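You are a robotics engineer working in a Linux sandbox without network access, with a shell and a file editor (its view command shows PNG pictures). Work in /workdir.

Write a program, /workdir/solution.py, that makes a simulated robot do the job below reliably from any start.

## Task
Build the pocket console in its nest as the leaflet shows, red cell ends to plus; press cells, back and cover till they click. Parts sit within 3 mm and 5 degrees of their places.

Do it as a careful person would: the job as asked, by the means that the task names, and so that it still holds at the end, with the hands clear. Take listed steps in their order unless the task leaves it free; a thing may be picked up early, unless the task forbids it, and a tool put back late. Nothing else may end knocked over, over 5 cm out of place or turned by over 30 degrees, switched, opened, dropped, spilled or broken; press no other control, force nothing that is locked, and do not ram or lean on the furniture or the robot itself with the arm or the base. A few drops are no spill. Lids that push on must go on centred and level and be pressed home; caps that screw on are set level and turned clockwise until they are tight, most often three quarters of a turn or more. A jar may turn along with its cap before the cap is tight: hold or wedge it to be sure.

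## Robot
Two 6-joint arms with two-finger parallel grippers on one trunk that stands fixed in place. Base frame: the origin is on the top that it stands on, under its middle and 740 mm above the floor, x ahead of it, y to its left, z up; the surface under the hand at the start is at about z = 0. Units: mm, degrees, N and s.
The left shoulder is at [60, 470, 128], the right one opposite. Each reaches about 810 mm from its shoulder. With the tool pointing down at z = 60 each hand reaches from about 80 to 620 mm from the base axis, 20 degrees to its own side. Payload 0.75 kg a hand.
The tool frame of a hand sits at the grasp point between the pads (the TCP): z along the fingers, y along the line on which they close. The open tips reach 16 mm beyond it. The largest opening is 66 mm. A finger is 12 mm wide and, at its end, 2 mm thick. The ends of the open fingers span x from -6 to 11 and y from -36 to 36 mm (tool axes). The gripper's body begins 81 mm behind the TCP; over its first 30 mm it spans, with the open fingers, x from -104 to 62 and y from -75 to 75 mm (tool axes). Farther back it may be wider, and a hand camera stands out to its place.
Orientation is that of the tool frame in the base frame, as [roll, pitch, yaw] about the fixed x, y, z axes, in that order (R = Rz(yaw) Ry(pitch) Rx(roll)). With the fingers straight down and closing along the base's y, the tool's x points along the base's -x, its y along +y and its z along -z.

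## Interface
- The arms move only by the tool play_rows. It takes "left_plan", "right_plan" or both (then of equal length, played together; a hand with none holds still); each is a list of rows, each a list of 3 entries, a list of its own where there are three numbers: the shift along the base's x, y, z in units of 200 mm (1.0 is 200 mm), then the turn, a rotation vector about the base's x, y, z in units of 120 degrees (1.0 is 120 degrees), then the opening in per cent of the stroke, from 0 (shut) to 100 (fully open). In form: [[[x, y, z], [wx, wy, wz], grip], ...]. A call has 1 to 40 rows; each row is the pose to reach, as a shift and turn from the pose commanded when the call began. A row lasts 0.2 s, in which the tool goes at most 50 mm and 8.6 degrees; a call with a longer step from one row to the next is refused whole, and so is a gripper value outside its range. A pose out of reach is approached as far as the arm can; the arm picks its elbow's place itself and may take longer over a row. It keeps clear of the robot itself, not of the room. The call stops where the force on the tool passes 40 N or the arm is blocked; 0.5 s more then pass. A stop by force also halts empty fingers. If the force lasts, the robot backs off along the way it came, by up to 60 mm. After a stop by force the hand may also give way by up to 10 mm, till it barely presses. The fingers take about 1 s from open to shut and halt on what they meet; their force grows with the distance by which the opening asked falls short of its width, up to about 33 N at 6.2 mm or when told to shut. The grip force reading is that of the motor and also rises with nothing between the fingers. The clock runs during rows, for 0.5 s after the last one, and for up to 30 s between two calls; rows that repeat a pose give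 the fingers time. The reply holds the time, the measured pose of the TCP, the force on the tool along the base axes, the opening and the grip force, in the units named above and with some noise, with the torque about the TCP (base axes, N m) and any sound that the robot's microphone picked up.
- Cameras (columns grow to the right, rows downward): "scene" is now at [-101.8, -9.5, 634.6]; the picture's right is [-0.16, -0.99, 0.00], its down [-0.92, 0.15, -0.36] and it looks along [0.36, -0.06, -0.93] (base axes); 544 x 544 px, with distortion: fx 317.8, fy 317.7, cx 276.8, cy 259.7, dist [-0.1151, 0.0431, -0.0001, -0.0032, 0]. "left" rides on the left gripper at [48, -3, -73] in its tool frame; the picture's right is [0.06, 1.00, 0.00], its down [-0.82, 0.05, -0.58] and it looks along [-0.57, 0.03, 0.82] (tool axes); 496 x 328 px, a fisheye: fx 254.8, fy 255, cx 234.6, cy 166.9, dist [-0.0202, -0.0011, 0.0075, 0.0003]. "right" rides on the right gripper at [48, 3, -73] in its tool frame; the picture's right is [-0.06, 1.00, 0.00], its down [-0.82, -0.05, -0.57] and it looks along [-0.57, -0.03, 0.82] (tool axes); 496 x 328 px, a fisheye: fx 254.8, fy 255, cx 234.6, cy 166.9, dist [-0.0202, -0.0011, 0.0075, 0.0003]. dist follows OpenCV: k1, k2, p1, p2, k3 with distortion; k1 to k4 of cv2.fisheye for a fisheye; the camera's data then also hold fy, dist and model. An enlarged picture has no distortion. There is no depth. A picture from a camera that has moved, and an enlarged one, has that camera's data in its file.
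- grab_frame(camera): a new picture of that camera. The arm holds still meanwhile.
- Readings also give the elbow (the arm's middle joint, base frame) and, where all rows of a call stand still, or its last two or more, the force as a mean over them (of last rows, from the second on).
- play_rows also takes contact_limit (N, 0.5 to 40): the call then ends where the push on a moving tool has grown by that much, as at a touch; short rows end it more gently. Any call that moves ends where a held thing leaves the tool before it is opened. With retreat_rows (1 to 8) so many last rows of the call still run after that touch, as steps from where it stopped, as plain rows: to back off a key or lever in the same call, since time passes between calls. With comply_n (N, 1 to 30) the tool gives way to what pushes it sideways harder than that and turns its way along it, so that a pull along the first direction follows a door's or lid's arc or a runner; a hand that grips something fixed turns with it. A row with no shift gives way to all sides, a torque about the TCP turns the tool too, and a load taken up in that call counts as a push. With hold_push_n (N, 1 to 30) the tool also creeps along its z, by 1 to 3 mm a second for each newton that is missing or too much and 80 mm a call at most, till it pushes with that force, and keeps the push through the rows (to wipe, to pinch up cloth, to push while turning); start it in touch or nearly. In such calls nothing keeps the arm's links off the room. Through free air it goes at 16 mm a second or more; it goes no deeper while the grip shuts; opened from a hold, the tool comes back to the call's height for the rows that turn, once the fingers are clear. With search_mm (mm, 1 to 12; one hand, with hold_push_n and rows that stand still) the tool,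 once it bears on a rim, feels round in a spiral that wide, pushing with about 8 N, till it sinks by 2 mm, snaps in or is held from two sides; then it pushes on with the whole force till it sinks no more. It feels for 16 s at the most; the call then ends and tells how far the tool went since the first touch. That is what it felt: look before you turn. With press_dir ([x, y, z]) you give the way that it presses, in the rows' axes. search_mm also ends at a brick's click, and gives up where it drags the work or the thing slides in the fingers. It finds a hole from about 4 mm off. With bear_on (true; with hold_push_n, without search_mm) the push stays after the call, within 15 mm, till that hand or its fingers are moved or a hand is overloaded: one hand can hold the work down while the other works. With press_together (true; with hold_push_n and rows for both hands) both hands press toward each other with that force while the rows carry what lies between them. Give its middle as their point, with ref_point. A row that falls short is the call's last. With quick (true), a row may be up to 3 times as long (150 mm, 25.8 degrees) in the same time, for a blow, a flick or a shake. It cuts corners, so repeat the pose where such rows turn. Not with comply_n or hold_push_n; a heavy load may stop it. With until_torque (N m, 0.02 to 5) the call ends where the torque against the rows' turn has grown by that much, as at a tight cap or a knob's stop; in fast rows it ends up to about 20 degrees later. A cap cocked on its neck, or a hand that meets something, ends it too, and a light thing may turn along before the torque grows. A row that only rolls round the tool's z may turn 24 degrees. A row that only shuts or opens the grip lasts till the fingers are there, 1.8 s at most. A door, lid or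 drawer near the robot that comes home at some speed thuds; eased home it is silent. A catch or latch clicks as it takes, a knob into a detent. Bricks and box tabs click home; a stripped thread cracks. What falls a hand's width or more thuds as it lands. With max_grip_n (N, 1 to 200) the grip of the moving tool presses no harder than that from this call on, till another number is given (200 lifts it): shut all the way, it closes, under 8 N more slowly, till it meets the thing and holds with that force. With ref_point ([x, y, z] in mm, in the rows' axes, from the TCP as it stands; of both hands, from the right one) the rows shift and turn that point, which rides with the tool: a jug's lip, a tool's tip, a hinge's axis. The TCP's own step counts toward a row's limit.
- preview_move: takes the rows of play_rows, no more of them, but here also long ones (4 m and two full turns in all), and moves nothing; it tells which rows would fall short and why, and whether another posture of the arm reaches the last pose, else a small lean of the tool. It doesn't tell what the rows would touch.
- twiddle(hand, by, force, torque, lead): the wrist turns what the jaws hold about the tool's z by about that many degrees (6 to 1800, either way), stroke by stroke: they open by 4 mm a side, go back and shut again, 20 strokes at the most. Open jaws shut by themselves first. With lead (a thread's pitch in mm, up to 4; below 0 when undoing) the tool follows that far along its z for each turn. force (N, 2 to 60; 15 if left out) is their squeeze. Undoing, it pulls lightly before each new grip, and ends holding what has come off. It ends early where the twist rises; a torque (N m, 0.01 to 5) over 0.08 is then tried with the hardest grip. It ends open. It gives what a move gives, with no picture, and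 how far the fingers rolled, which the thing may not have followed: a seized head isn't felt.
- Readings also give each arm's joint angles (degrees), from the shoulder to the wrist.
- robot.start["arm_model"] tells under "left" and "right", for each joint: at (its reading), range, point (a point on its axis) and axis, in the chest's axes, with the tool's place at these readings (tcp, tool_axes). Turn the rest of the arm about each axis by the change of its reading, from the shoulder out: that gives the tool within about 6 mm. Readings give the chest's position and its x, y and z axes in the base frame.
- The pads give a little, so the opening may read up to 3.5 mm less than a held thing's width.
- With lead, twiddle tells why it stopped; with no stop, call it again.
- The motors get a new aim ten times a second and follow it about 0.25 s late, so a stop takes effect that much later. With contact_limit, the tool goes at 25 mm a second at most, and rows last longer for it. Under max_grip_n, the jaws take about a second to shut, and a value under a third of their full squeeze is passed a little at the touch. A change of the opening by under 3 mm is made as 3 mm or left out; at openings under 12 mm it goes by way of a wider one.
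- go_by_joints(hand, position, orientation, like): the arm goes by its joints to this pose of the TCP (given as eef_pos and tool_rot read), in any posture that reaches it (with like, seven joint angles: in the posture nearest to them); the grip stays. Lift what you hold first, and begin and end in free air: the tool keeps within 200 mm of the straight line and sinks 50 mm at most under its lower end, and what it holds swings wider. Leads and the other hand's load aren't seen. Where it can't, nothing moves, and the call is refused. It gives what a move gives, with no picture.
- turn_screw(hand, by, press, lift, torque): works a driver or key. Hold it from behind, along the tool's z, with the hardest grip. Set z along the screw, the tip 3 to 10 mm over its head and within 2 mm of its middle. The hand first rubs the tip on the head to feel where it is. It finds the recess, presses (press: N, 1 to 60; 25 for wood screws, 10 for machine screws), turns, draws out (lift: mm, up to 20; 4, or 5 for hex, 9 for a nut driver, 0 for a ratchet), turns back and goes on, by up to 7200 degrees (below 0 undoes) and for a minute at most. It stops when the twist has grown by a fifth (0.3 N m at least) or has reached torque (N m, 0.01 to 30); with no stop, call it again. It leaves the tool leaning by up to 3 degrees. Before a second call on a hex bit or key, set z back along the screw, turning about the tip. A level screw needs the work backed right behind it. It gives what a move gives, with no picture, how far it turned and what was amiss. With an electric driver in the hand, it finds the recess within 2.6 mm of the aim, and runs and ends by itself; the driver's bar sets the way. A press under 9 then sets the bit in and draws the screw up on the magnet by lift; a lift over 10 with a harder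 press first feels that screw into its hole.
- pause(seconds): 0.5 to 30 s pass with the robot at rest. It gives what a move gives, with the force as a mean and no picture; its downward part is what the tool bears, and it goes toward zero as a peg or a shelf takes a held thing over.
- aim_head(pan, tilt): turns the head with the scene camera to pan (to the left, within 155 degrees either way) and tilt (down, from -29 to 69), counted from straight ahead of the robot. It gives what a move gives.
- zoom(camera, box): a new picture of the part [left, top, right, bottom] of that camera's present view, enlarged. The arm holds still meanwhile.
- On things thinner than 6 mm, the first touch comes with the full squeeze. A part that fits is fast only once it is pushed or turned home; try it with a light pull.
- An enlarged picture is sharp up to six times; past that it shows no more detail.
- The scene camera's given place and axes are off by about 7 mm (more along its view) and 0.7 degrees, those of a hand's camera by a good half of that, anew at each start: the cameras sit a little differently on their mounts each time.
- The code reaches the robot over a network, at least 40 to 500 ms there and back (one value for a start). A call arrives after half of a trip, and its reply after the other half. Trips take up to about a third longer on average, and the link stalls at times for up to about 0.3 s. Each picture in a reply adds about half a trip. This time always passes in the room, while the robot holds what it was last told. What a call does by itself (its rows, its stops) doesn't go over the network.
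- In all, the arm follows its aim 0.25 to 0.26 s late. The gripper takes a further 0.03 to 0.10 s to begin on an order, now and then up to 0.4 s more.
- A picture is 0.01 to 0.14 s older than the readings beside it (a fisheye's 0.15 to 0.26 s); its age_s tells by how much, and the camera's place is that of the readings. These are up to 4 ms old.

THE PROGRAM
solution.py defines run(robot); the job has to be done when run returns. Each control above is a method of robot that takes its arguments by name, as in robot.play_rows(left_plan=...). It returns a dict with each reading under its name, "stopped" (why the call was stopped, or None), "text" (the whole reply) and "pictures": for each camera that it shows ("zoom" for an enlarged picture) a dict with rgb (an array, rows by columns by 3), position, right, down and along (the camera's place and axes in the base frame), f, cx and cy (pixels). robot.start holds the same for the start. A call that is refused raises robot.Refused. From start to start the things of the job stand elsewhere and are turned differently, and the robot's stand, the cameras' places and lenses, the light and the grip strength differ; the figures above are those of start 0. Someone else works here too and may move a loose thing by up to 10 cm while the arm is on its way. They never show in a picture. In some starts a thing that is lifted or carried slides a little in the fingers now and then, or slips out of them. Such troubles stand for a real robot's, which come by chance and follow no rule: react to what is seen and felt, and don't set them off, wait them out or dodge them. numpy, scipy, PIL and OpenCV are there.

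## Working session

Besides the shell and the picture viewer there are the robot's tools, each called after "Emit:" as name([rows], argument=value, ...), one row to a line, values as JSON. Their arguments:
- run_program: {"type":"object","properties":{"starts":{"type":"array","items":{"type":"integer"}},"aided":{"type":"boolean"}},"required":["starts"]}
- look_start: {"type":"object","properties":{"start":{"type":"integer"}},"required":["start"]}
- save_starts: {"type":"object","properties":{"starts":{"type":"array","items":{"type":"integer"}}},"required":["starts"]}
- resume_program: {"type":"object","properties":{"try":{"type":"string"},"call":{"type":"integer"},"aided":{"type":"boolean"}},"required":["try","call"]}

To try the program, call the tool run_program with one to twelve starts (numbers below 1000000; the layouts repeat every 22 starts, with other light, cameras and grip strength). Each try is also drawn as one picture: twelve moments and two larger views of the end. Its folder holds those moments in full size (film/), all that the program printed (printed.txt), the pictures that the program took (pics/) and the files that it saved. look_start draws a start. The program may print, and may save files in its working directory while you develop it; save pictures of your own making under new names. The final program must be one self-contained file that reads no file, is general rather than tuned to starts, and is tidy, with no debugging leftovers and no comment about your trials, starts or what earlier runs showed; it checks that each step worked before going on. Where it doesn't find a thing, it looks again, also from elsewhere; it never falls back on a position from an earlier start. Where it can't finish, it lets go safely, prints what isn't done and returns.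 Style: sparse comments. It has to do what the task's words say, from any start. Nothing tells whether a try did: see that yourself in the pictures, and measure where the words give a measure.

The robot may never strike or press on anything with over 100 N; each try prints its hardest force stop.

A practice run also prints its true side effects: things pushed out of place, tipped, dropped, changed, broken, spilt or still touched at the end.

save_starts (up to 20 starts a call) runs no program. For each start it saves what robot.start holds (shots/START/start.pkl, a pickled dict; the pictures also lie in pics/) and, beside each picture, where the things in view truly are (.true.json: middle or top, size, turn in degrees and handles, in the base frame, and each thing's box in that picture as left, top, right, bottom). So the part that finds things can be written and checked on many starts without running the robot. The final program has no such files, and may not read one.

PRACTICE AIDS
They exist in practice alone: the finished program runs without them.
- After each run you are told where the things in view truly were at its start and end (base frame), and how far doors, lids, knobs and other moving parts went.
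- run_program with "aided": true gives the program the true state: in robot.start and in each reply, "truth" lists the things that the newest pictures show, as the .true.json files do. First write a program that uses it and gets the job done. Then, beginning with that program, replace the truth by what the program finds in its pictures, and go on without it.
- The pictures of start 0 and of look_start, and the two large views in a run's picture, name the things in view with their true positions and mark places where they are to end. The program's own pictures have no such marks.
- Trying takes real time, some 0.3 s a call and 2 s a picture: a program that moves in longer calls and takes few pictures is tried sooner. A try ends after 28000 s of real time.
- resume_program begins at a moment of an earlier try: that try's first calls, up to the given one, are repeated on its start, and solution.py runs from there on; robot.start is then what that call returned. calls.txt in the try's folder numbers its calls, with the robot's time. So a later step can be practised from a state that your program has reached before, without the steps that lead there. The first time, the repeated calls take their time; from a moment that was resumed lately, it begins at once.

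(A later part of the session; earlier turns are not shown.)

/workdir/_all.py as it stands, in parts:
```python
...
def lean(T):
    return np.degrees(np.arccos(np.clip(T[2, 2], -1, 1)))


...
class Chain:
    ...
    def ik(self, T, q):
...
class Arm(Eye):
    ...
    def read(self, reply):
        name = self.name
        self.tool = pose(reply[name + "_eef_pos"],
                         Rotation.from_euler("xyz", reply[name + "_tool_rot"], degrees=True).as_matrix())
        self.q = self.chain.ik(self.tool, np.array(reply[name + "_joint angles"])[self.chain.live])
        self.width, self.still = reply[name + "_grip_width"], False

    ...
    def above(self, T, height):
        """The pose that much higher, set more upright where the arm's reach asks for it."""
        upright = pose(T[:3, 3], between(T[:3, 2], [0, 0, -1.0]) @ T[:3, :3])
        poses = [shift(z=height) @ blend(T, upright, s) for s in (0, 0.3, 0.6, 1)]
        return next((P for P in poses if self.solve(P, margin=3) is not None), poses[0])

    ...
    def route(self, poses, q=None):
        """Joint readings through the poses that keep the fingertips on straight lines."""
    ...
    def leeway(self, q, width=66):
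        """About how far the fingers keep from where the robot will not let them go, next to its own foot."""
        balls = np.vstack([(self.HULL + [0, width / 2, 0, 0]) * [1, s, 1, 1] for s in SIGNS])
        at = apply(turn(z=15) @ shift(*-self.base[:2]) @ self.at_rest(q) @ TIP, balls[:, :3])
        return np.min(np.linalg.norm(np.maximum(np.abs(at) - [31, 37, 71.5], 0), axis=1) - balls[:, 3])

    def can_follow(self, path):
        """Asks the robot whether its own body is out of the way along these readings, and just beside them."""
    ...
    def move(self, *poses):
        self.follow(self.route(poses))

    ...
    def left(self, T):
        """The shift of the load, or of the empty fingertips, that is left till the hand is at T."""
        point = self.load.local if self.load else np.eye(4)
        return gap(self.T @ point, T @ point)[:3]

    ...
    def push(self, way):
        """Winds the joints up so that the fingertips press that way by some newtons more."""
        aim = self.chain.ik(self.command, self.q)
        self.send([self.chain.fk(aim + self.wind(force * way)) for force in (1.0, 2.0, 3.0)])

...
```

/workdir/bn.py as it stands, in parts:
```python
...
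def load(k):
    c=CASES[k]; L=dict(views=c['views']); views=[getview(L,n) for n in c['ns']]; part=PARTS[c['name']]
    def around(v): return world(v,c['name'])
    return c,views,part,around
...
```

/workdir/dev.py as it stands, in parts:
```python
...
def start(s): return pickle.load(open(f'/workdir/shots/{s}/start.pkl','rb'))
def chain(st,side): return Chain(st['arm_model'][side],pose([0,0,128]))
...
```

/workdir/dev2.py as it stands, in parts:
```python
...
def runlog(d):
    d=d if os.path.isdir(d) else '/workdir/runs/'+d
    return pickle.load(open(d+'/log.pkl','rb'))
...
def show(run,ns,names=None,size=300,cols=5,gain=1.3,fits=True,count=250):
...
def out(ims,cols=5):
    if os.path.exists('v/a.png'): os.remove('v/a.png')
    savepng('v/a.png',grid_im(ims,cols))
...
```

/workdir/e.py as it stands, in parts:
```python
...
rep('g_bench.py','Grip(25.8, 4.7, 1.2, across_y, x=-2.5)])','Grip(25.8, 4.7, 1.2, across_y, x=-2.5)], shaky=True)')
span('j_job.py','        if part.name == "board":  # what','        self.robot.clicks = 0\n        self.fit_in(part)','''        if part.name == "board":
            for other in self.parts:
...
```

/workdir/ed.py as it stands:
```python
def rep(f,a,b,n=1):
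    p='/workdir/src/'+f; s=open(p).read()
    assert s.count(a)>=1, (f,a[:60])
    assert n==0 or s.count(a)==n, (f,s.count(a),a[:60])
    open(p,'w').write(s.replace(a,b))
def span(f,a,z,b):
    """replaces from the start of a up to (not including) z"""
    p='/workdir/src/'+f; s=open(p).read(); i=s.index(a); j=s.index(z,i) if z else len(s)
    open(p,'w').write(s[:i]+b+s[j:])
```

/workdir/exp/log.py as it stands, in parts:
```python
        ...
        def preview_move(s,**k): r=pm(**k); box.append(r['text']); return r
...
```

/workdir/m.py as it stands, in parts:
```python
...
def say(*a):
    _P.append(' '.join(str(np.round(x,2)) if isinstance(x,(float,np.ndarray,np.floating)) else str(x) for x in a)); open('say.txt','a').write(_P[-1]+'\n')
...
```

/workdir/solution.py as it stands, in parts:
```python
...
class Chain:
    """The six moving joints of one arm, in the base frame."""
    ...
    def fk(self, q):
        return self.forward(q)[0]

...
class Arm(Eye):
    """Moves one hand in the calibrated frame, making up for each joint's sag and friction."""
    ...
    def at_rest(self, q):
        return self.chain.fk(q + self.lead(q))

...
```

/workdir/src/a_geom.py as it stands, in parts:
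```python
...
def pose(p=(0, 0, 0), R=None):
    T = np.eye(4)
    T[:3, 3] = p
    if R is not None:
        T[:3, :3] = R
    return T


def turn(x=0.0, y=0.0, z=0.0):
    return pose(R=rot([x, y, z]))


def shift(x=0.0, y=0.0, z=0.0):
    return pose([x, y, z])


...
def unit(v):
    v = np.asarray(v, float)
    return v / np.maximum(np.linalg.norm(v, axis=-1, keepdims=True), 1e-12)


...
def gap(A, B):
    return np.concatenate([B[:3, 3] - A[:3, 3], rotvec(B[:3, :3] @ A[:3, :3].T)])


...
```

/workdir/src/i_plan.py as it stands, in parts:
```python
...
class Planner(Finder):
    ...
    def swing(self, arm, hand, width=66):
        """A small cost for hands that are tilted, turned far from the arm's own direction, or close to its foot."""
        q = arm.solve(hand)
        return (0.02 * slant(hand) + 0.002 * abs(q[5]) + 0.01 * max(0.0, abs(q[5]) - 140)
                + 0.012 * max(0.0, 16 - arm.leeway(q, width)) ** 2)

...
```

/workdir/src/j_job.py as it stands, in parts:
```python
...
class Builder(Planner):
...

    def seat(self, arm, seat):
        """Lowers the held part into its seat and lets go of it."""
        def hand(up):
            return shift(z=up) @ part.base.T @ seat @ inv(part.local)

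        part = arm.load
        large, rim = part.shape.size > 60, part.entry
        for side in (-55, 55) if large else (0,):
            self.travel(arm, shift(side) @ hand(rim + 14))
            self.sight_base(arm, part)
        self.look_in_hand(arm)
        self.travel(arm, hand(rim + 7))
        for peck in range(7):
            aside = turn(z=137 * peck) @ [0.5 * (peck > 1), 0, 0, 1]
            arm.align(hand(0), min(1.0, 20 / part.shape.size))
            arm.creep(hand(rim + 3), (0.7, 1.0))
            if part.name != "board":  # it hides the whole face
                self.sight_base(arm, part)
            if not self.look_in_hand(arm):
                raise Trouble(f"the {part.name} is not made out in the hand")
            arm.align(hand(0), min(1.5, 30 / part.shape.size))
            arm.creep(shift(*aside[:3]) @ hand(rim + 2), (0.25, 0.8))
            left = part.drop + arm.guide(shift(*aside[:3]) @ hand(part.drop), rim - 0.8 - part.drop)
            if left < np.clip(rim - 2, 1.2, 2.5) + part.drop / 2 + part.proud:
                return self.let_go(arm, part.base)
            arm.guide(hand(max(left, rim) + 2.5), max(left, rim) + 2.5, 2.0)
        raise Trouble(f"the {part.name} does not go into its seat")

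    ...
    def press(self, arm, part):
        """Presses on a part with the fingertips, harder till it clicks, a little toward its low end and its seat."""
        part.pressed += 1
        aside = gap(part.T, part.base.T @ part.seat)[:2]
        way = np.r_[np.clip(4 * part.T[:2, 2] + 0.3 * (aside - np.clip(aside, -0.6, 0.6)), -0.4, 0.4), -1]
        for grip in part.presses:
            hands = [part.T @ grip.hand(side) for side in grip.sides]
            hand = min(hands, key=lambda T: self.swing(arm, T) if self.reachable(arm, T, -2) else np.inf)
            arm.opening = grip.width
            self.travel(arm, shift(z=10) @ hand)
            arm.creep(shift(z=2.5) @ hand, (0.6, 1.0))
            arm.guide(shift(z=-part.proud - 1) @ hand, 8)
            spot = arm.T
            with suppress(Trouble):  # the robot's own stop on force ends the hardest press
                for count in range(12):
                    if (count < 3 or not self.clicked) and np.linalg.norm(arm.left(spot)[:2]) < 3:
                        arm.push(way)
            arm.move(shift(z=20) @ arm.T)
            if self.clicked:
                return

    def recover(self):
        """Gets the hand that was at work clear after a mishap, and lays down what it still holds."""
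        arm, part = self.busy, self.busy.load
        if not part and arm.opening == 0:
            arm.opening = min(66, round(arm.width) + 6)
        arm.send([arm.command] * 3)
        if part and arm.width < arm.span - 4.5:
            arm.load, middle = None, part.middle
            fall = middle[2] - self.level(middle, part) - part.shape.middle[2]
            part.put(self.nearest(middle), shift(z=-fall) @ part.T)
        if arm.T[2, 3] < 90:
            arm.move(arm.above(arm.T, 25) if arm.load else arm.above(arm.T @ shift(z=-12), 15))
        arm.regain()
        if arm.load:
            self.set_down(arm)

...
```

```bash
cd /workdir; cat > e1.tmp <<'E'
from ed import *
rep('j_job.py','''    def seat(self, arm, seat):''','''    def unload(self, arm):
        """Takes the push off a held part, lest its catch take short of home; if it has taken, pushes the part home."""
        eased = not self.clicked
        if eased:
            arm.push(1.5 * UP)
        if self.clicked:
            arm.push(-(2.5 + 1.5 * eased) * UP)
            arm.push(4 * UP)

    def seat(self, arm, seat):''')
rep('j_job.py','''part.drop / 2 + part.proud:
                return''','''part.drop / 2 + part.proud:
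                if part.presses:
                    self.unload(arm)
                return''')
rep('j_job.py','''                    if (count < 3 or not self.clicked) and np.linalg.norm(arm.left(spot)[:2]) < 3:
                        arm.push(way)
''','''                    last = count > 1 and self.clicked
                    if np.linalg.norm(arm.left(spot)[:2]) < 3:
                        arm.push(way)
                    if last:
                        break
''')
E
python e1.tmp; cat src/a_geom.py | head -40; grep -n "fell short" runs/043_start208/say.txt | head -3; grep -n "set_down\|let_go\|resting\|choose_grasp" runs/043_start208/say.txt | tail -8
```

```text
"""Builds the pocket console in its nest, part by part in the leaflet's order.

Solid models of the kit are fitted to the cameras' pictures, which both places the things and calibrates the arms.
Each part is found, gripped, measured in the hand, lowered into its seat, pressed if it has to click, and inspected.
"""

from contextlib import suppress
from functools import lru_cache
from itertools import product

import cv2
import numpy as np
from scipy import ndimage
from scipy.linalg import block_diag
from scipy.spatial.distance import cdist
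from scipy.spatial.transform import Rotation


# ---------------------------------------------------------------- geometry

def rot(vector_deg):
    return cv2.Rodrigues(np.radians(np.asarray(vector_deg, float)))[0]


def rotvec(R):
    return np.degrees(Rotation.from_matrix(R[:3, :3]).as_rotvec())


def pose(p=(0, 0, 0), R=None):
    T = np.eye(4)
    T[:3, 3] = p
    if R is not None:
        T[:3, :3] = R
    return T


def turn(x=0.0, y=0.0, z=0.0):
    return pose(R=rot([x, y, z]))


187: 534+10 #114   let_go right key tray [9] -> !! the right arm fell short
188: 522+22 #114  set_down right [16] -> !! the right arm fell short
189: 494+49 #114 attempt cross key [33] -> !! the right arm fell short
103: 321+0  #85    choose_grasp right teal key [0] -> (grip12.6/8.5 <0.0 0.0 6.9 l180> 21)
122: 382+7  #93    let_go right face [6] -> None
147: 408+0  #97    choose_grasp right orange key [0] -> (grip12.6/9.6 <-0.1 -0.2 8.2 l170> 21)
166: 479+7  #105   let_go right face [6] -> None
174: 494+0  #109   choose_grasp right cross key [0] -> (grip25/9.4 <0.6 -0.6 8.1 l148> 33)
183: 522+0  #113   resting right cross key [0] -> <124.9 -266.2 3.1 l0>
187: 534+10 #114   let_go right key tray [9] -> !! the right arm fell short
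188: 522+22 #114  set_down right [16] -> !! the right arm fell short
```

```bash
cd /workdir; grep -n "DOWN =" src/*.py; sed -n 174,196p runs/043_start208/say.txt | cut -c1-160; cat > t42.py <<'E'
exec(open('/workdir/dev2.py').read())
L=runlog('043_start208')
R=[l for l in L['log'] if l['kind']=='read' and l['arm']=='right' and 520<=l['t']<=575]
ch=chain(start(10),'right')
print(ch.range, ch.point)
for l in R: print(l['t'],l['T'][:3,3],l['q'].round(1),ch.ik(l['cmd'],l['q']).round(1),np.round(l['f']),l['w'])
E
python t42.py; grep -n " 5[2-5][0-9]\.[0-9] s" runs/043_start208/calls.txt
```

```text
src/a_geom.py:91:DOWN = turn(y=180)
 494+0  #109   choose_grasp right cross key [0] -> (grip25/9.4 <0.6 -0.6 8.1 l148> 33)
 503    #110   obs right key tray 0.94 199 [-0.52 -0.5  -0.45  0.3   0.42  0.2 ] [-0.07  0.02 -0.01]
 505+0  #111   align <154.8 -161.6 10.7 l156> [0] -> None [ -1.43  -6.39 -12.86] [-0.2  0.1 -0.1]
 505+2  #111   creep <155.0 -159.2 16.1 l156> [2] -> None [ 0.36  0.38 -0.84] [-0.3  0.1 -0.1]
 507+5  #111   guide <154.8 -161.6 10.7 l156> [5] -> 0.13 [ 0.01  0.26 -0.13] [-0.9  0.3 -0.2]
     in hand #112 True [0.81, 0.77, 0.83, 0.82, 0.83, 0.83, 0.83, 0.84, 0.82, 0.83] [ 0.09 -0.04 -0.07  0.17 -0.08  0.01] at [ 1.91 -0.01  1.74] hold z 1.81 w 2
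 515+4  #112   guide <155.3 -161.8 15.8 l157> [3] -> 0.01 [-0.48 -1.43  0.01] [ 0.5 -0.1  0.1]
 494+26 #112  pick right cross key [16] -> None
     in hand #113 True [0.88, 0.73, 0.9, 0.88, 0.75, 0.88, 0.89, 0.9, 0.88, 0.88] [ 0.03 -0.01  0.03  0.02  0.16 -0.  ] at [ 1.94 -0.01  1.76] hold z 1.81 w 24.
 522+0  #113   resting right cross key [0] -> <124.9 -266.2 3.1 l0>
 528    #114   obs right key tray 0.9 191 [ 0.2   0.23  0.8  -0.01  0.03 -0.31] [-0.12 -0.1  -0.67]
 530+4  #114   guide <125.2 -265.6 11.1 l147> [4] -> -0.14 [ 0.22 -1.62 -0.67] [ 0.  -0.5  0.1]
 535+7  #114    creep <122.9 -267.4 17.5 l147> [7] -> None [ 0.46 -0.61  1.32] [ 0.3  0.5 -0.3]
 534+10 #114   let_go right key tray [9] -> !! the right arm fell short
 522+22 #114  set_down right [16] -> !! the right arm fell short
 494+49 #114 attempt cross key [33] -> !! the right arm fell short
 543+2  #114 recover [2] -> !! the right arm fell short
 546+2  #114 recover [2] -> !! the right arm fell short
 548+2  #114 recover [2] -> !! the right arm fell short
 550+2  #114 recover [2] -> !! the right arm fell short
 552+2  #114 recover [2] -> !! the right arm fell short
 554+2  #114 recover [2] -> !! the right arm fell short
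 556+2  #114 recover [2] -> !! the right arm fell short
[[-175.  175.]
 [-104.   70.]
 [   2.  178.]
 [-175.  175.]
 [-105.  126.]
 [-175.  175.]] [[  60.  -470.    80. ]
 [  60.  -470.   128. ]
 [  77.5 -456.9  433.1]
 [ 230.2 -342.8  493.4]
 [ 306.6 -285.7  523.6]
 [ 305.6 -286.2  418.9]]
520.7 [ 156.24 -160.05   31.05] [ 74.4  19.3 102.6  -1.6  85.7 -11.4] [ 74.4  17.4 102.4  -1.6  85.9 -11.6] [ 1.  3. -6.] 24.3
521.5 [ 156.24 -159.95   31.15] [ 74.4  19.3 102.6  -1.6  85.7 -11.4] [ 74.4  17.4 102.4  -1.6  85.9 -11.6] [ 1.  4. -5.] 24.3
527.2 [ 125.04 -265.29   28.04] [ 85.3 -35.  166.  -37.4  27.9  59.2] [ 85.2 -34.8 165.6 -37.3  27.9  58.6] [-2. -7.  2.] 24.3
528.0 [ 125.03 -265.2    28.04] [ 85.3 -35.  166.  -37.5  27.9  59.2] [ 85.2 -34.8 165.6 -37.3  27.9  58.6] [-3. -7.  4.] 24.3
529.6 [ 125.55 -264.31   19.72] [ 84.9 -32.3 166.7 -43.   25.2  64.8] [ 85.1 -32.2 166.5 -43.5  25.2  65.2] [ 1. -6. -0.] 24.3
530.7 [ 124.43 -263.67   17.44] [ 85.5 -31.4 166.9 -45.6  24.7  68.1] [ 86.  -31.3 167.4 -46.5  24.4  69.2] [-1. -3.  8.] 24.3
531.7 [ 123.87 -264.16   14.73] [ 85.4 -30.7 167.2 -47.1  23.9  69.6] [ 85.9 -30.4 167.7 -48.4  23.6  71.2] [-1. -0.  7.] 24.3
532.8 [ 125.05 -264.05   11.77] [ 84.5 -29.5 167.1 -47.9  22.9  69.9] [ 84.6 -29.4 167.  -48.5  22.7  70.3] [-5. -6.  4.] 24.3
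533.8 [ 125.04 -263.96   11.76] [ 84.5 -29.5 167.1 -48.   22.9  69.9] [ 84.7 -29.4 167.  -48.5  22.8  70.3] [-4. -6.  5.] 24.3
535.2 [ 124.8  -264.07   11.64] [ 84.6 -29.5 167.1 -48.   22.9  70.2] [ 84.7 -29.4 167.  -48.5  22.8  70.3] [-0. -5.  0.] 37.5
536.4 [ 124.78 -261.83   14.75] [ 85.  -29.6 166.1 -45.1  24.3  67.3] [ 85.3 -30.1 165.7 -45.5  24.4  67.6] [ 3. -1. -5.] 37.5
537.4 [ 124.72 -262.87   15.39] [ 85.4 -30.  166.1 -44.7  25.   66.9] [ 85.3 -31.2 165.7 -43.8  25.2  65.7] [ 4.  6. -9.] 37.5
538.5 [ 125.29 -263.13   17.14] [ 85.  -30.7 166.1 -43.   25.2  64.5] [ 85.2 -31.8 165.6 -42.7  25.7  64.4] [ 1.  5. -9.] 37.5
539.5 [ 122.9  -268.12   12.95] [ 86.1 -31.  167.4 -46.   24.9  68.7] [ 86.1 -32.3 167.4 -45.1  25.2  67.8] [ 4. 13. -2.] 37.5
540.5 [ 122.46 -265.64   13.87] [ 86.1 -30.9 167.5 -47.7  24.3  70.5] [ 86.1 -31.  167.5 -47.2  24.2  70.1] [-2.  0.  5.] 37.5
541.6 [ 125.04 -264.95   16.71] [ 85.3 -31.  166.2 -42.8  25.7  64.5] [ 84.7 -32.2 165.4 -41.6  25.9  62.8] [  0.   2. -10.] 37.5
542.6 [ 122.45 -266.74   16.21] [ 86.4 -31.7 167.  -44.4  25.7  67.2] [ 86.3 -33.1 167.2 -43.6  26.   66.2] [ 4. 13. -3.] 37.5
543.4 [ 121.88 -268.07   18.59] [ 86.7 -33.  167.  -42.5  26.7  65.7] [ 89.1 -40.5 166.2 -34.1  32.9  57.9] [ 6.  9. -7.] 37.5
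544.6 [ 121.78 -268.17   18.59] [ 86.8 -33.  167.  -42.5  26.7  65.8] [ 86.7 -33.7 166.7 -42.6  26.6  65.8] [ 4.  9. -7.] 37.5
545.5 [ 121.78 -268.17   18.59] [ 86.8 -33.  167.  -42.5  26.7  65.8] [ 88.6 -43.2 164.4 -29.5  36.4  52.6] [ 3. 10. -6.] 37.5
546.7 [ 121.79 -268.27   18.59] [ 86.8 -33.  167.1 -42.4  26.8  65.7] [ 86.8 -33.8 166.8 -42.6  26.7  65.8] [ 4.  8. -7.] 37.5
547.5 [ 121.79 -268.27   18.59] [ 86.8 -33.  167.1 -42.4  26.8  65.7] [ 88.6 -43.2 164.4 -29.5  36.4  52.5] [ 4.  8. -6.] 37.5
548.7 [ 121.82 -268.26   18.7 ] [ 86.8 -33.1 167.  -42.4  26.8  65.7] [ 86.8 -33.8 166.8 -42.5  26.7  65.8] [ 4.  9. -6.] 37.5
549.6 [ 121.73 -268.28   18.68] [ 86.9 -33.1 167.1 -42.7  26.8  66. ] [ 88.6 -43.3 164.4 -29.4  36.4  52.5] [ 4.  6. -6.] 37.5
550.8 [ 121.63 -268.27   18.79] [ 86.9 -33.1 167.1 -42.6  26.8  66. ] [ 86.9 -33.9 166.8 -42.8  26.7  66.1] [ 4.  7. -7.] 37.5
551.6 [ 121.63 -268.27   18.79] [ 86.9 -33.1 167.1 -42.6  26.8  66. ] [ 88.7 -43.3 164.5 -29.6  36.5  52.8] [ 4.  7. -6.] 37.5
552.9 [ 121.63 -268.27   18.79] [ 86.9 -33.1 167.1 -42.6  26.8  66. ] [ 86.9 -33.9 166.8 -42.7  26.8  66.1] [ 3.  6. -5.] 37.5
553.7 [ 121.66 -268.26   18.9 ] [ 86.9 -33.2 167.1 -42.6  26.9  65.9] [ 88.7 -43.3 164.5 -29.6  36.5  52.8] [ 4.  6. -6.] 37.5
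554.9 [ 121.66 -268.26   18.9 ] [ 86.9 -33.2 167.1 -42.6  26.9  65.9] [ 86.9 -33.9 166.8 -42.7  26.8  66. ] [ 3.  6. -4.] 37.5
555.8 [ 121.68 -268.25   19.01] [ 86.9 -33.2 167.1 -42.5  26.9  65.9] [ 88.7 -43.4 164.5 -29.6  36.5  52.8] [ 4.  7. -5.] 37.5
557.0 [ 121.68 -268.25   19.01] [ 86.9 -33.2 167.1 -42.5  26.9  65.9] [ 86.9 -34.  166.8 -42.6  26.8  65.9] [ 2.  6. -5.] 37.5
557.8 [ 121.68 -268.25   19.01] [ 86.9 -33.2 167.1 -42.5  26.9  65.9] [ 88.7 -43.4 164.4 -29.6  36.5  52.7] [ 2.  6. -6.] 37.5
559.0 [ 121.69 -268.15   19.12] [ 86.9 -33.2 167.  -42.5  26.9  65.8] [ 86.9 -34.  166.8 -42.6  26.8  65.9] [ 2.  6. -4.] 37.5
559.9 [ 121.69 -268.15   19.12] [ 86.9 -33.2 167.  -42.5  26.9  65.8] [ 88.7 -43.4 164.4 -29.6  36.5  52.7] [ 3.  6. -5.] 37.5
561.1 [ 121.49 -268.18   19.09] [ 87.1 -33.2 167.1 -42.8  26.9  66.2] [ 86.9 -34.  166.8 -42.6  26.8  65.9] [ 2.  6. -6.] 37.5
561.9 [ 121.9  -268.33   19.34] [ 86.9 -33.3 167.1 -42.5  26.9  65.8] [ 88.9 -43.4 164.5 -29.8  36.5  53. ] [ 2.  6. -3.] 37.5
563.1 [ 121.9  -268.33   19.34] [ 86.9 -33.3 167.1 -42.5  26.9  65.8] [ 86.9 -34.1 166.8 -42.6  26.8  65.9] [ 2.  5. -3.] 37.5
564.0 [ 121.95 -268.3    19.4 ] [ 86.7 -33.4 167.1 -42.3  26.8  65.5] [ 88.7 -43.5 164.5 -29.6  36.5  52.7] [ 3.  6. -4.] 37.5
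565.2 [ 121.97 -268.29   19.52] [ 86.7 -33.4 167.1 -42.3  26.8  65.4] [ 86.7 -34.2 166.9 -42.4  26.7  65.6] [ 2.  5. -4.] 37.5
566.0 [ 121.97 -268.29   19.52] [ 86.7 -33.4 167.1 -42.3  26.8  65.4] [ 88.5 -43.6 164.5 -29.4  36.5  52.3] [ 2.  5. -4.] 37.5
567.3 [ 121.97 -268.29   19.52] [ 86.7 -33.4 167.1 -42.3  26.8  65.4] [ 86.7 -34.2 166.9 -42.4  26.7  65.5] [ 2.  4. -4.] 37.5
568.1 [ 121.99 -268.28   19.63] [ 86.7 -33.5 167.1 -42.2  26.8  65.4] [ 88.5 -43.6 164.5 -29.4  36.5  52.3] [ 1.  4. -3.] 37.5
569.3 [ 121.98 -268.18   19.62] [ 86.7 -33.4 167.1 -42.2  26.8  65.4] [ 86.7 -34.2 166.8 -42.3  26.8  65.4] [ 2.  4. -3.] 37.5
570.1 [ 121.98 -268.18   19.62] [ 86.7 -33.4 167.1 -42.2  26.8  65.4] [ 88.5 -43.6 164.5 -29.4  36.5  52.3] [ 2.  4. -4.] 37.5
571.4 [ 122.   -268.17   19.73] [ 86.7 -33.5 167.1 -42.2  26.9  65.3] [ 86.7 -34.2 166.8 -42.3  26.8  65.5] [ 1.  4. -4.] 37.5
572.2 [ 122.   -268.17   19.73] [ 86.7 -33.5 167.1 -42.2  26.9  65.3] [ 88.5 -43.6 164.5 -29.4  36.5  52.3] [ 2.  4. -3.] 37.5
449:449 520.7 s play_rows
450:450 521.5 s play_rows
451:451 521.6 s zoom
452:452 523.0 s preview_move
453:453 527.2 s play_rows
454:454 528.0 s play_rows
455:455 528.1 s grab_frame
456:456 529.6 s play_rows
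457:457 530.7 s play_rows
458:458 531.7 s play_rows
459:459 532.8 s play_rows
460:460 533.8 s play_rows
461:461 535.2 s play_rows
462:462 536.4 s play_rows
463:463 537.4 s play_rows
464:464 538.5 s play_rows
465:465 539.5 s play_rows
466:466 540.5 s play_rows
467:467 541.6 s play_rows
468:468 542.6 s play_rows
469:469 543.4 s play_rows
470:470 544.6 s play_rows
471:471 545.5 s play_rows
472:472 546.7 s play_rows
473:473 547.5 s play_rows
474:474 548.7 s play_rows
475:475 549.6 s play_rows
476:476 550.8 s play_rows
477:477 551.6 s play_rows
478:478 552.9 s play_rows
479:479 553.7 s play_rows
480:480 554.9 s play_rows
481:481 555.8 s play_rows
482:482 557.0 s play_rows
483:483 557.8 s play_rows
484:484 559.0 s play_rows
485:485 559.9 s play_rows
```

```bash
cd /workdir; cat > e1.tmp <<'E'
from ed import *
rep('a_geom.py','DOWN = turn(y=180)','DOWN, UP = turn(y=180), np.array([0, 0, 1.0])')
E
python e1.tmp; cat > t43.py <<'E'
exec(open('/workdir/dev2.py').read())
for d in sorted(glob.glob('runs/*/log.pkl')):
    if int(d[5:8])<25: continue
    try: L=pickle.load(open(d,'rb'))
    except Exception as e: continue
    R=[l for l in L['log'] if l['kind']=='read' and l['T'] is not None]
    Q=np.array([l['q'] for l in R]); k=Q[:,2].argmax()
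    if Q[k,2]>158: print(d[5:17],R[k]['arm'],R[k]['t'],Q[k].round(),R[k]['T'][:3,3].round(),(Q[:,2]>160).sum())
E
python t43.py; cat > exp/p4.py <<'E'


def run(robot):
    start = dict(robot.start)
    chest = pose(start["chest position"], Rotation.from_matrix(np.array(start["chest axes"]).T).as_matrix())
    arm = Arm.__new__(Arm); arm.robot, arm.name, arm.chain = robot, 'right', Chain(start['arm_model']['right'], chest)
    arm.read(start); arm.command = arm.at_rest(arm.q) if hasattr(arm, 'base') else arm.tool; arm.opening = 37
    def ask(*poses):
        rows = []
        for T in poses:
            d = gap(arm.command, T); rows.append([(d[:3] / 200).tolist(), (d[3:] / 120).tolist(), 56])
        return robot.preview_move(right_plan=rows)['text']
    T = arm.command; out = unit([62, 202, 0])
    print(ask(shift(z=25) @ T)); print(ask(T @ shift(z=-12)))
    for d in (0, 5, 10, 20, 40): print(d, ask(shift(*d * out + [0, 0, 25]) @ T)[:200])
    safe = arm.chain.fk(np.array([86, -20, 140, -30, 50, 60.]))
    for q3, q5 in ((-42, 66), (0, 0), (0, 90), (0, 170)):
        print('q3,q5', q3, q5)
        for q4 in (25, 45, 65, 90):
            line = ''
            for q2 in (150, 155, 160, 163, 166, 169):
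                t = ask(safe, arm.chain.fk(np.array([86, -40, q2, q3, q4, q5], float)))
                line += ' x' if 'fall short' in t else ' .'
            print(q4, line)
E
cat src/*.py exp/p4.py > solution.py
```

```text
025_start44/ right 264.1 [ 73. -28. 159.  -0.  50.  -6.] [ 101. -337.    9.] 0
025_start45/ right 759.4 [ 79. -30. 159.  -1.  49.  -7.] [  89. -335.   16.] 0
025_start46/ right 187.2 [ 69. -29. 162.  40.  38. -86.] [  54. -260.   32.] 2
025_start56/ right 484.6 [  39.  -18.  163.   73.   30. -116.] [ 165. -257.   13.] 14
025_start57/ right 612.1 [ 83. -28. 159. -10.  31.  23.] [ 100. -269.   20.] 0
027_start58/ right 170.2 [ 75. -27. 161.  40.  31. -83.] [  45. -252.   27.] 2
027_start66/ right 197.1 [ 73. -28. 159.  -0.  50.  -2.] [ 102. -336.    9.] 0
027_start68/ right 143.3 [ 69. -32. 161.  38.  39. -83.] [  55. -259.   41.] 2
032_start100 right 537.7 [  40.  -17.  163.   71.   29. -113.] [ 165. -257.    9.] 17
032_start102 right 138.3 [ 75. -27. 161.  40.  31. -83.] [  42. -253.   27.] 2
032_start108 right 594.9 [  35.  -17.  165.   88.   35. -108.] [ 176. -247.   24.] 58
032_start130 right 1288.4 [ 60. -28. 166.  49.  22. -77.] [ 114. -262.   13.] 19
032_start152 right 910.1 [  30.  -23.  168.   80.   37. -104.] [ 173. -266.   29.] 18
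032_start88/ right 818.8 [ 95. -28. 167. -56.  26.  83.] [ 112. -267.   11.] 19
032_start91/ right 309.1 [ 84. -28. 159.  -2.  46.  10.] [  76. -332.    9.] 0
032_start97/ right 450.4 [ 95. -15. 163. -73.  35. 128.] [ 159. -264.    9.] 14
032_start98/ right 728.8 [ 85. -31. 167. -43.  24.  66.] [ 122. -265.   16.] 16
043_start198 right 728.4 [ 83. -29. 159. -17.  35.  39.] [ 116. -278.   21.] 0
043_start200 right 689.5 [  32.  -13.  165.   86.   39. -138.] [ 170. -253.   14.] 19
043_start202 right 449.0 [  23.  -17.  160.   54.   39. -112.] [ 195. -297.   12.] 0
043_start203 right 245.2 [ 82. -22. 163. -53.  29.  98.] [ 164. -280.    9.] 15
043_start208 right 540.5 [ 86. -31. 167. -48.  24.  71.] [ 122. -266.   14.] 44
043_start209 right 266.4 [ 70. -36. 162.  37.  37. -75.] [  48. -271.   40.] 2
```

Emit:
resume_program(try="043_start208", call=470)

```text
start 208: the program ran to its end; ended at 556 s after 103 calls; force stops 0; side effects: none; picture: runs/048_start208/film.png
truly, at the start (base frame, mm): screen module middle [192.0, -219.0, 14.0], turned -90.0 degrees; small speaker middle [187.0, -275.0, 14.0], turned 29.0 degrees; cross keycap middle [141.0, -163.0, 11.0], turned 146.0 degrees; shoulder keycap middle [90.0, -231.0, 15.0], turned -90.0 degrees; shoulder keycap middle [90.0, -295.0, 15.0], turned -90.0 degrees; round contact pad middle [194.0, -325.0, 13.0], turned -90.0 degrees; oval contact pad middle [138.0, -323.0, 13.0], turned -90.0 degrees; console main board middle [138.0, 216.0, 20.0], turned -68.0 degrees; small cell middle [101.0, 152.0, 14.0], turned -68.0 degrees; small cell middle [72.0, 140.0, 14.0], turned -68.0 degrees; console back middle [207.0, 243.0, 12.0], turned -68.0 degrees; battery cover middle [52.0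, 231.0, 15.0], turned -68.0 degrees; yellow cloth middle [289.0, 487.0, 16.0], its own corners [[265.0, 555.0, 1.0], [214.0, 472.0, 1.0], [344.0, 367.0, 1.0], [384.0, 545.0, 1.0]], 34% lying open; teal handheld middle [220.0, 660.0, 9.0], turned 0.0 degrees; orange t-shirt middle [299.0, -530.0, 30.0], its own corners (two of the hem, then the upper outer ends) [[221.0, -509.0, 2.0], [288.0, -559.0, 5.0], [286.0, -615.0, 1.0], [243.0, -441.0, 1.0]], the middle of its top edge [396.0, -555.0, 9.0], 18% lying open; pocket console leaflet middle [430.0, -91.0, 133.0], turned -93.0 degrees
truly, at the end (base frame, mm): screen module middle [170.0, -29.0, 26.0], turned -90.0 degrees; small speaker middle [153.0, 17.0, 26.0], turned 33.0 degrees; cross keycap middle [111.0, -264.0, 10.0], turned 104.0 degrees; shoulder keycap middle [90.0, -231.0, 15.0], turned -90.0 degrees; shoulder keycap middle [90.0, -295.0, 15.0], turned -90.0 degrees; round contact pad middle [194.0, -325.0, 13.0], turned -90.0 degrees; oval contact pad middle [138.0, -323.0, 13.0], turned -90.0 degrees; console main board middle [138.0, 216.0, 20.0], turned -68.0 degrees; small cell middle [101.0, 152.0, 14.0], turned -68.0 degrees; small cell middle [72.0, 140.0, 14.0], turned -68.0 degrees; console back middle [207.0, 243.0, 12.0], turned -68.0 degrees; battery cover middle [52.0, 231.0, 15.0], turned -68.0 degrees; key tray middle [140.0, -265.0, 15.0], turned -90.0 degrees; board tray middle [136.0, 215.0, 15.0], turned -68.0 degrees; yellow cloth middle [289.0, 487.0, 16.0], its own corners [[265.0, 555.0, 1.0], [214.0, 472.0, 1.0], [344.0, 367.0, 1.0], [384.0, 545.0, 1.0]], 34% lying open; console face middle [170.0, -30.0, 29.0], turned -90.0 degrees
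every row is in reach
right hand would fall short: row 1 (row 1: the arm would meet the robot's body; short by 12.0 mm and 0.0 degrees; no clear posture reaches the last pose from here; it does with the tool turned by [-7.0, -11.0, -8.0] degrees about the base axes)
0 every row is in reach
5 every row is in reach
10 every row is in reach
20 every row is in reach
40 every row is in reach
q3,q5 -42 66
25  . . . . . x
45  . . . . . x
65  . . . . x x
90  . . . x x x
q3,q5 0 0
25  . . . . . x
45  . . . . x x
65  . . x x x x
90  x x x x x x
q3,q5 0 90
25  . . . . x x
45  . . . x x x
65  . x x x x x
90  x x x x x x
q3,q5 0 170
25  . . . x x x
45  . . . x x x
65  . . x x x x
90  x x x x x x
```

```bash
cd /workdir; cat > e1.tmp <<'E'
from ed import *
rep('j_job.py','''            arm.move(arm.above(arm.T, 25) if arm.load else arm.above(arm.T @ shift(z=-12), 15))
''','''            self.rise(arm)
''')
rep('j_job.py','''    def recover(self):''','''    def rise(self, arm):
        """Takes a hand up from its work by the first way that the robot's own body leaves open."""
        outward = unit((arm.T[:3, 3] - arm.base) * [1, 1, 0])
        ends = [] if arm.load else [arm.above(arm.T @ shift(z=-12), 15)]
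        for end in ends + [arm.above(shift(*out * outward) @ arm.T, 25) for out in (0, 10, 25)]:
            with suppress(NoWay):
                if arm.can_follow(arm.route([end])):
                    break
        arm.move(end)

    def recover(self):''')
rep('i_plan.py','''"""A small cost for hands that are tilted, turned far from the arm's own direction, or close to its foot."""''','''"""A small cost for a hand that is tilted, turned far, or close to the arm's foot or its upper arm."""''')
rep('i_plan.py','''                + 0.012 * max(0.0, 16 - arm.leeway(q, width)) ** 2)''','''                + 0.012 * max(0.0, 16 - arm.leeway(q, width)) ** 2 + 0.03 * max(0.0, q[2] - 158) ** 2)''')
E
python e1.tmp; cat exp/e21.py; sed -n 1,60p runs/043_start209/say.txt | head -0; grep -n "!!\|EXTRA" runs/043_start209/say.txt | cut -c1-220
```

```text
# continue an earlier try: the first DONE parts are taken to be in their seats
def _run(robot):
    class R:
        def __getattr__(s,k): return getattr(robot,k)
    r=R(); r.start=dict(robot.start); r.start['pictures']={c:robot.grab_frame(camera=c)['pictures'][c] for c in ('scene','left','right')}
    b=Builder(Listener(r)); done,todo=b.parts[:DONE],b.parts[DONE:]
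    for arm in (b.left,b.right):
        arm.send([shift(z=40)@arm.command]); arm.regain()
    for p in done: p.on,p.local,p.known=p.base,p.seat,True
    b.calibration.enter(b.face,[170,FACEY,0,0],[3,3,.7,1]); b.fixtures.append(b.face)
    N={p.name:p for p in done}
    if 'near cell' in N: b.absorb(N['board'],N['far cell'],N['near cell'])
    if 'back' in N:
        b.absorb(N['back']); c=todo[0]; c.put(b.face,shift(150,90,10)); c.known=False
    b.park(b.left); b.park(b.right)
    say('face',b.survey(b.head,b.face,[b.overview(b.face)]))
    for fx in (b.keys,b.boards): say('found',fx.name,b.find_fixture(fx))
    for p in todo[:1]: b.finish(p)
    b.withdraw()
26: 123+0  #37   study cross key [174.97 190.9   20.13] [0] -> !! the right hand has no way to [ 205. -330.  170.]
78:   9+556#125 locate cross key [157] -> !! the cross key was not found
479:     EXTRA {'heard': 'snap'} None
510:     EXTRA {'heard': 'snap'} None
555:     EXTRA {} stopped in row 3 (left hand): the force on the tool passed its limit at 40 N (the readings are from after the stop); the commanded pose is now the measured one
565:     EXTRA {} stopped in row 3 (left hand): the force on the tool passed its limit at 40 N (the readings are from after the stop); the commanded pose is now the measured one
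576:     EXTRA {'heard': 'snap'} stopped in row 3 (left hand): the force on the tool passed its limit at 40 N (the readings are from after the stop); the commanded pose is now the measured one
614:     EXTRA {'heard': 'snap'} None
```

```bash
cd /workdir; sed -n 1,110p runs/043_start209/say.txt | grep -v "obs\|creep\|align" | cut -c1-150; sed -n 536,585p runs/043_start209/say.txt | cut -c1-150
```

```text
   9+0  #9    look_round [0] -> None
     DRIFT [0.75 0.31 1.01 0.01 0.1  0.01] 3
   9+36 #19    calibrate right [14] -> None
   9+59 #25   study cross key [  89.51 -315.41   10.06] [21] -> False
  68+29 #31   study cross key [  40.31 -122.21   10.06] [7] -> False
  97+26 #37   study cross key [-34.09 -43.01  10.06] [6] -> False
 123+0  #37   study cross key [174.97 190.9   20.13] [0] -> !! the right hand has no way to [ 205. -330.  170.]
 141+18 #44   study cross key [ 179.4  -198.08    9.86] [6] -> False
 178+20 #52   study cross key [ 216.63 -193.34    9.89] [6] -> False
 212+22 #59   study cross key [147.59 -48.33   9.91] [7] -> False
 245+21 #66   study cross key [  37.54 -255.39    9.8 ] [7] -> False
 280+21 #73   study cross key [133.18 -35.45  10.17] [7] -> False
 313+22 #80   study cross key [156.13 -70.32  10.15] [7] -> False
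 349+19 #87   study cross key [144.09 -65.13  10.14] [7] -> False
 385+16 #94   study cross key [174.14   5.77  10.13] [6] -> False
     DRIFT [ 0.46  0.2   0.07 -0.12 -0.2  -0.49] 2
 415+25 #101  study cross key [120.22 -19.35  10.14] [8] -> False
     DRIFT [-0.32  0.03  2.59 -0.3  -0.3  -0.11] 2
 456+29 #108  calibrate left [13] -> None
 489+17 #115  study cross key [165.02 260.09   9.8 ] [6] -> False
 518+21 #122  study cross key [130.71 266.58  10.26] [7] -> False
   9+556#125 locate cross key [157] -> !! the cross key was not found
 564+7  #128  look_round [2] -> None
 571+18 #137  study orange key [  72.1  -129.33   20.2 ] [6] -> True
 564+25 #137 locate orange key [8] -> None
 590+10 #140  look_round [1] -> None
 600+19 #149  study teal key [  55.83 -208.46    9.66] [6] -> True
 590+29 #149 locate teal key [7] -> None
 619+10 #152  look_round [1] -> None
 629+22 #161  study speaker [  38.89 -121.99    9.6 ] [7] -> True
 619+32 #161 locate speaker [8] -> None
   0+651#161take_stock [184] -> None
 651+0  #161   choose_grasp right speaker [0] -> (grip12/6.7 <0.0 0.0 5.4 l180> 20)
1742    #354   obs left face 0.67 139 [-0.22  0.58  0.89  0.5   0.82 -0.05] [ 0.07 -0.1  -0.28]
     in hand #355 True [0.93, 0.91] [-0.22  0.03  0.06  0.08 -0.22  0.02] at [-0.35 -0.19 -0.13] hold z -0.4 w 57.3
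1742+0  #355   align <166.0 20.3 40.0 l180> [0] -> None [-0.52  1.   -5.7 ] [ 0.2 -0.2  0. ]
1742+3  #355   creep <166.0 20.3 45.0 l180> [3] -> None [ 0.2  -0.05  0.34] [-0.  -0.1  0. ]
1745+6  #355   guide <166.0 20.3 40.0 l180> [6] -> 1.78 [ 0.1   0.24 -1.78] [0.6 0.1 0.1]
1753+3  #355    creep <165.7 21.1 48.0 l180> [3] -> None [ 0.15 -0.18  1.52] [-0.6 -0.1 -0.1]
1751+6  #355   let_go left face [5] -> None
1723+34 #355  seat left <0.0 0.0 31.8 l0> [23] -> None
1760    #356   obs left face 0.68 314 [ 0.33 -2.39  0.13 -0.    0.05  0.04] [-0.18  1.56 -0.42]
1764    #358   obs left face 0.7 314 [ 0.36  1.48  1.26 -0.64 -0.04  0.01] [-0.33  0.2  -0.88]
1764    #359   SITS back [1.6 3.1] [-0.3  1.6  2.6  0.3  4.8 -0.1] 0.78 
1767+6  #359   creep <166.4 21.0 53.6 l175> [6] -> None [-0.03 -0.25  0.72] [-0.1  0.   0.3]
1773+6  #359   guide <166.4 21.0 47.6 l175> [6] -> 4.10 [-0.83  1.72 -4.1 ] [0.3 0.2 0.2]
     push [ 0.1  -0.1  -0.2   0.01  0.   -0.1 ] z 51.54 f [-3.8  5.8  7.6] 0
     push [ 0.85  0.23 -1.03  0.01  0.11  0.09] z 50.51 f [-4.7  6.1 10.1] 0
     push [ 1.59 -0.37 -0.08 -0.11 -0.1   0.19] z 50.42 f [-7.8 12.8 13.9] 0
     push [ 0.2  0.  -0.1  0.   0.  -0. ] z 50.32 f [-4.8  3.8 21.2] 0
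     push [ 0.03  0.07 -0.27 -0.01 -0.1  -0.01] z 50.06 f [-6.7  7.5 26.4] 0
     push [ 0.19 -0.1  -0.1   0.    0.    0.  ] z 49.95 f [-10.7  15.1  28.3] 0
     EXTRA {} stopped in row 3 (left hand): the force on the tool passed its limit at 40 N (the readings are from after the stop); the commanded pose 
1792+10 #359   creep <167.0 66.0 53.9 l175> [10] -> None [-0.38 -0.41  0.41] [1.8 0.5 0.6]
1802+8  #359   guide <167.0 66.0 47.9 l175> [8] -> 2.91 [-0.83  0.29 -2.91] [2.3 0.7 0.5]
     push [ 0.21 -0.06 -0.08 -0.1  -0.09 -0.01] z 50.7 f [-1.2  1.7 11.5] 0
     push [ 0.43  0.07 -0.27 -0.   -0.1  -0.  ] z 50.44 f [-0.2 -1.1 18.7] 0
     push [ 0.52 -0.13 -0.27 -0.   -0.1   0.  ] z 50.16 f [ 0.  -4.8 24.2] 0
     push [ 0.4   0.29  0.19 -0.08  0.01 -0.11] z 50.36 f [-4.3  4.8 24.3] 0
     push [ 0.5   0.   -0.1   0.01  0.    0.  ] z 50.25 f [-6.8  8.1 27.7] 0
     push [ 0.18 -0.31 -0.2  -0.01 -0.    0.1 ] z 50.05 f [-7.9 10.9 32. ] 0
     push [ 0.4 -0.1 -0.   0.  -0.   0. ] z 50.05 f [-9.2  9.  36.2] 0
     EXTRA {} stopped in row 3 (left hand): the force on the tool passed its limit at 40 N (the readings are from after the stop); the commanded pose 
1824+10 #359   creep <165.8 -24.0 53.4 l175> [10] -> None [ 0.05 -0.03 -0.05] [0.9 0.6 0.1]
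1834+8  #359   guide <165.8 -24.0 47.4 l175> [8] -> 3.21 [ 0.1   0.23 -3.21] [2.7 1.  0.4]
     push [-0.    0.57 -0.11 -0.17  0.01 -0.24] z 50.53 f [-3.3  4.2  7.1] 0
     push [ 0.52  0.31  0.01  0.08 -0.01  0.21] z 50.54 f [-2.8  4.4 13.3] 0
     push [ 0.73 -0.11 -0.26  0.09 -0.1   0.12] z 50.27 f [-5.3  8.6 16. ] 0
     push [ 0.51 -0.06 -0.17 -0.11 -0.1   0.09] z 50.1 f [-3.3 -1.8 24.1] 0
     push [ 0.4   0.19  0.   -0.01 -0.    0.1 ] z 50.1 f [-5.   0.8 29.4] 0
     push [ 0.27 -0.13 -0.11 -0.11  0.    0.09] z 50.0 f [-9.8 11.2 29.3] 0
     push [ 0.1  0.  -0.2  0.   0.  -0. ] z 49.8 f [-8.9  8.2 35. ] 0
     HEARD play_rows snap 1
     EXTRA {'heard': 'snap'} stopped in row 3 (left hand): the force on the tool passed its limit at 40 N (the readings are from after the stop); the 
     TEXT heard: snap
1764+89 #359  press left back [79] -> None
1856    #360   obs left face 0.67 325 [ 0.54 -1.25  0.2  -0.05 -0.01 -0.15] [-0.55  0.95 -0.49]
1861    #362   obs left face 0.69 300 [ 0.36  1.79  1.83 -0.82  0.   -0.06] [-0.56 -0.27 -1.11]
1861    #363   SITS back [1.5 0.7] [-0.1  1.5  0.7  0.9  0.4  0.3] 0.81 C
1697+163#363 attempt back [132] -> True
     WALL 2756 cpu 249
1697+163#363fit_in back [132] -> None
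1861+0  #363   choose_grasp left cover [0] -> (grip46.4/5.7 <0.0 0.0 4.4 l180> 54)
```

```bash
cd /workdir; cat > t44.py <<'E'
exec(open('/workdir/dev2.py').read())
L=runlog('043_start209')
for l in L['log']:
    if l['kind']=='fit' and l['name']=='cross key' and set(l['views'])&set(range(20,26)): print(l['views'],round(l['score'],2),int(l['count']),l['T'][:3,3],round(lean(l['T'])))
print([l for l in open('runs/043_start209/say.txt') if 'study cross' in l][-2:])
out(show(L,[21,23,25],size=400)+show(L,[21,23,25],size=400,fits=False),3)
E
python t44.py; cat src/e_pose.py
```

```text
[21, 23, 25] 0.33 206 [  83.46 -312.43    6.43] 46
[21, 23, 25] 0.3 247 [  84.31 -312.53    5.39] 33
[21, 23, 25] 0.37 185 [  84.87 -322.85   14.31] 133
[21, 23, 25] 0.34 201 [  84.98 -312.62    7.8 ] 58
[21, 23, 25] 0.26 205 [  88.56 -322.2    16.08] 136
[21, 23, 25] 0.27 213 [  82.5  -314.28    6.13] 42
[21, 23, 25] 0.27 211 [  83.98 -322.87   15.98] 131
[21, 23, 25] 0.27 264 [  84.96 -317.57    6.16] 16
[21, 23, 25] 0.4 194 [  85.55 -312.64    8.06] 58
[21, 23, 25] 0.4 201 [  85.46 -312.22    7.01] 55
[21, 23, 25] 0.39 192 [  85.26 -312.65    7.99] 58
[21, 23, 25] 0.37 199 [  85.13 -312.76    7.71] 58
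[21, 23, 25] 0.32 221 [  84.22 -313.16    6.64] 62
[21, 23, 25] 0.36 194 [  84.73 -312.73    7.38] 59
[21, 23, 25] 0.41 190 [  85.43 -312.66    8.  ] 58
[21, 23, 25] 0.35 204 [  85.49 -312.3     8.75] 57
[21, 23, 25] 0.32 197 [  85.89 -312.52    7.92] 59
[21, 23, 25] 0.37 203 [  85.66 -312.62    7.67] 58
[21, 23, 25] 0.35 205 [  85.87 -312.56    7.8 ] 59
[21, 23, 25] 0.29 212 [  85.95 -312.73    7.88] 57
[21, 23, 25] 0.33 196 [  85.63 -312.74    7.69] 59
[21, 23, 25] 0.36 198 [  85.67 -312.6     8.27] 57
[' 951+23 #221   study cross key [  88.21 -319.1     9.47] [7] -> True\n', '1041+18 #232   study cross key [ 107.62 -213.32    9.96] [7] -> True\n']


# ---------------------------------------------------------------- how a loose part lies

def attitudes(part):
    """Rotations that cover the ways in which a part can come to rest."""
    found, fine, large = [], part.axis == 2 or part.turns == 4, part.shape.size > 25
    for tilt in np.arange(0, 181, 15) if fine else (0, 14, 28, 90, 152, 166, 180) if large else (0, 25, 50, 90, 180):
        ways = 1 + int((24 if large else 20 if fine else 13) * abs(np.sin(np.radians(tilt))) + 1e-6)
        pitch = 15 if ways == 1 else 90 if fine or tilt == 90 else 22.5
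        spins = [0] if part.axis == 2 else np.arange(0, 360 / part.turns, pitch)
        found += [turn(z=way) @ turn(y=tilt) @ turn(z=spin)
                  for way in np.arange(ways) * 360 / ways for spin in spins]
    return found


class Relief:
    """The heights of the known bodies round a point, on which a part must rest."""

    def __init__(self, bodies, point, part):
        eye, self.part = np.r_[point[:2], 5000], part
        self.grid = lattice(np.r_[point[:2], 0], (36 + 1.5 * part.shape.size,) * 2, 1.0)
        self.height = 5000 - cast(bodies, eye, unit(self.grid - eye).reshape(-1, 3))[0].reshape(self.grid.shape[:2])
        self.limits = ndimage.minimum_filter(self.height, 4), ndimage.maximum_filter(self.height, 3)
        self.points = part.points[::1 + len(part.points) // 150] - part.shape.middle

    def bearing(self, R, spots):
        """The least and greatest height of the part's middle over each spot, when it is turned by R."""
        points = apply(R, self.points)
        cells = np.round(spots[..., None, :2] + points[:, :2] - self.grid[0, 0, :2]).astype(int)
        cells = cells.clip(0, len(self.grid) - 1)
        return [(height[cells[..., 0], cells[..., 1]] - points[:, 2]).max(-1) for height in self.limits]

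    def amiss(self, R, spots, heights):
        """How far the part would be sunk in; floating counts less, for it may lie on something unknown."""
        low, high = self.bearing(R, spots)
        return np.maximum(low - 0.4 - heights, 0) + 0.3 * np.clip(heights - high - 0.7, 0, 6)

    def places(self, point):
        """Places round a point where the part's middle can lie, and how likely each one is."""
        size = self.part.shape.size
        spots, heights = lattice(np.r_[point[:2], 0], (30 + size / 2,) * 2, 2.0)[:, :, None], np.arange(3, 60, 2.0)
        tilted = [turn(z=way) @ turn(y=tilt) for way in range(0, 360, 60) for tilt in (350 / size, 700 / size)]
        amiss = np.min([self.amiss(R, spots, heights) for R in [np.eye(4)] + tilted], 0)
        away = np.linalg.norm((spots - point)[..., :2], axis=-1)
        chance = np.exp(-0.5 * (amiss / 1.2) ** 2 - 0.5 * (away / (12 + size / 3)) ** 2) * (amiss < 1.7)
        return (spots + np.outer(heights, [0, 0, 1]))[chance > 0.02], chance[chance > 0.02]


def sweep(views, others, relief, point, turns, reach, pitch):
    """Tries a part turned in many ways at places all round a point; gives the best pose for each turn, best first."""
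    shape, steps = relief.part.shape, np.arange(-reach, reach + 0.01, pitch)
    places = point + np.stack(np.meshgrid(steps, steps, steps, indexing="ij"), -1)
    evidence = np.array([-2 * shape.size * relief.amiss(R, places[:, :, :1], places[..., 2]).ravel() for R in turns])
    places = places.reshape(-1, 3)
    for view, near in zip(views, others):
        fineness = scale(view, point)
        cell = max(1, round(0.8 * pitch * fineness))
        offsets = view.project(places) - view.project(point)
        cells, which = np.unique(np.round(offsets / cell), axis=0, return_inverse=True)
        for k, R in enumerate(turns):
            T = shift(*point) @ R @ shift(*-shape.middle)
            lift = np.clip(relief.bearing(R, point)[0] - point[2], 0, reach)
            trace = Trace(view, shape, shift(z=lift) @ T, near, 60)
            if len(trace.points) > 5:
                evidence[k] += trace.evidence(T, cell * cells, 0.45 * cell, fineness)[which.ravel()]
    ranked = np.argsort(-evidence.max(1))
    return [shift(*places[evidence[k].argmax()]) @ turns[k] @ shift(*-shape.middle) for k in ranked]


def recognise(views, relief, point, around):
    """Finds a part's pose near a point, from views of several sides."""
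    part, others = relief.part, [around(view) for view in views]
    shape, turns = part.shape, attitudes(part)

    def refine(T):
        return fit(views, shape, T, around, min(0.13 * shape.size, 3.5), (3, 3, 3, 12, 12, 12),
                   slack=np.clip(shape.size / 80, 0.15, 0.5), count=120)

    def worth(found):
        middle = apply(found.T, shape.middle)
        amiss = relief.amiss(pose(R=found.T[:3, :3]), middle, middle[2])
        return found.evidence + min(shape.size, 23) * (0.5 * found.T[2, 2] - 3 * amiss)

    def polish(found, stride):
        steps = stride * np.r_[np.eye(3), -np.eye(3)]
        return max([found] + [refine(shift(*step) @ found.T) for step in steps], key=worth)

    for reach, pitch, stride in ((7.0, 1.4, 2), (3.2, 0.8, 1)):
        ranked = sweep(views, others, relief, point, turns[::stride], reach, pitch)
        point = np.median([apply(T, shape.middle) for T in ranked[:3]], 0)
    tried = []
    for T in ranked:
        if len(tried) < 8 and all(np.linalg.norm(gap(other, part.like(T, other))[3:]) > 20 for other in tried):
            tried.append(T)
    best = max(map(refine, tried), key=worth)
    if shape.size > 25:
        flips = [shift(*shape.middle) @ turn(*180 * axis) @ shift(*-shape.middle) for axis in np.eye(4, 3)]
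        best = max((polish(polish(refine(best.T @ flip), 3.0), 1.5) for flip in flips), key=worth)
    best = polish(best, 1.5)
    if part.turns == 4:
        best = max([best] + [refine(best.T @ turn(z=spin)) for spin in range(10, 90, 10)], key=worth)
    return best
```

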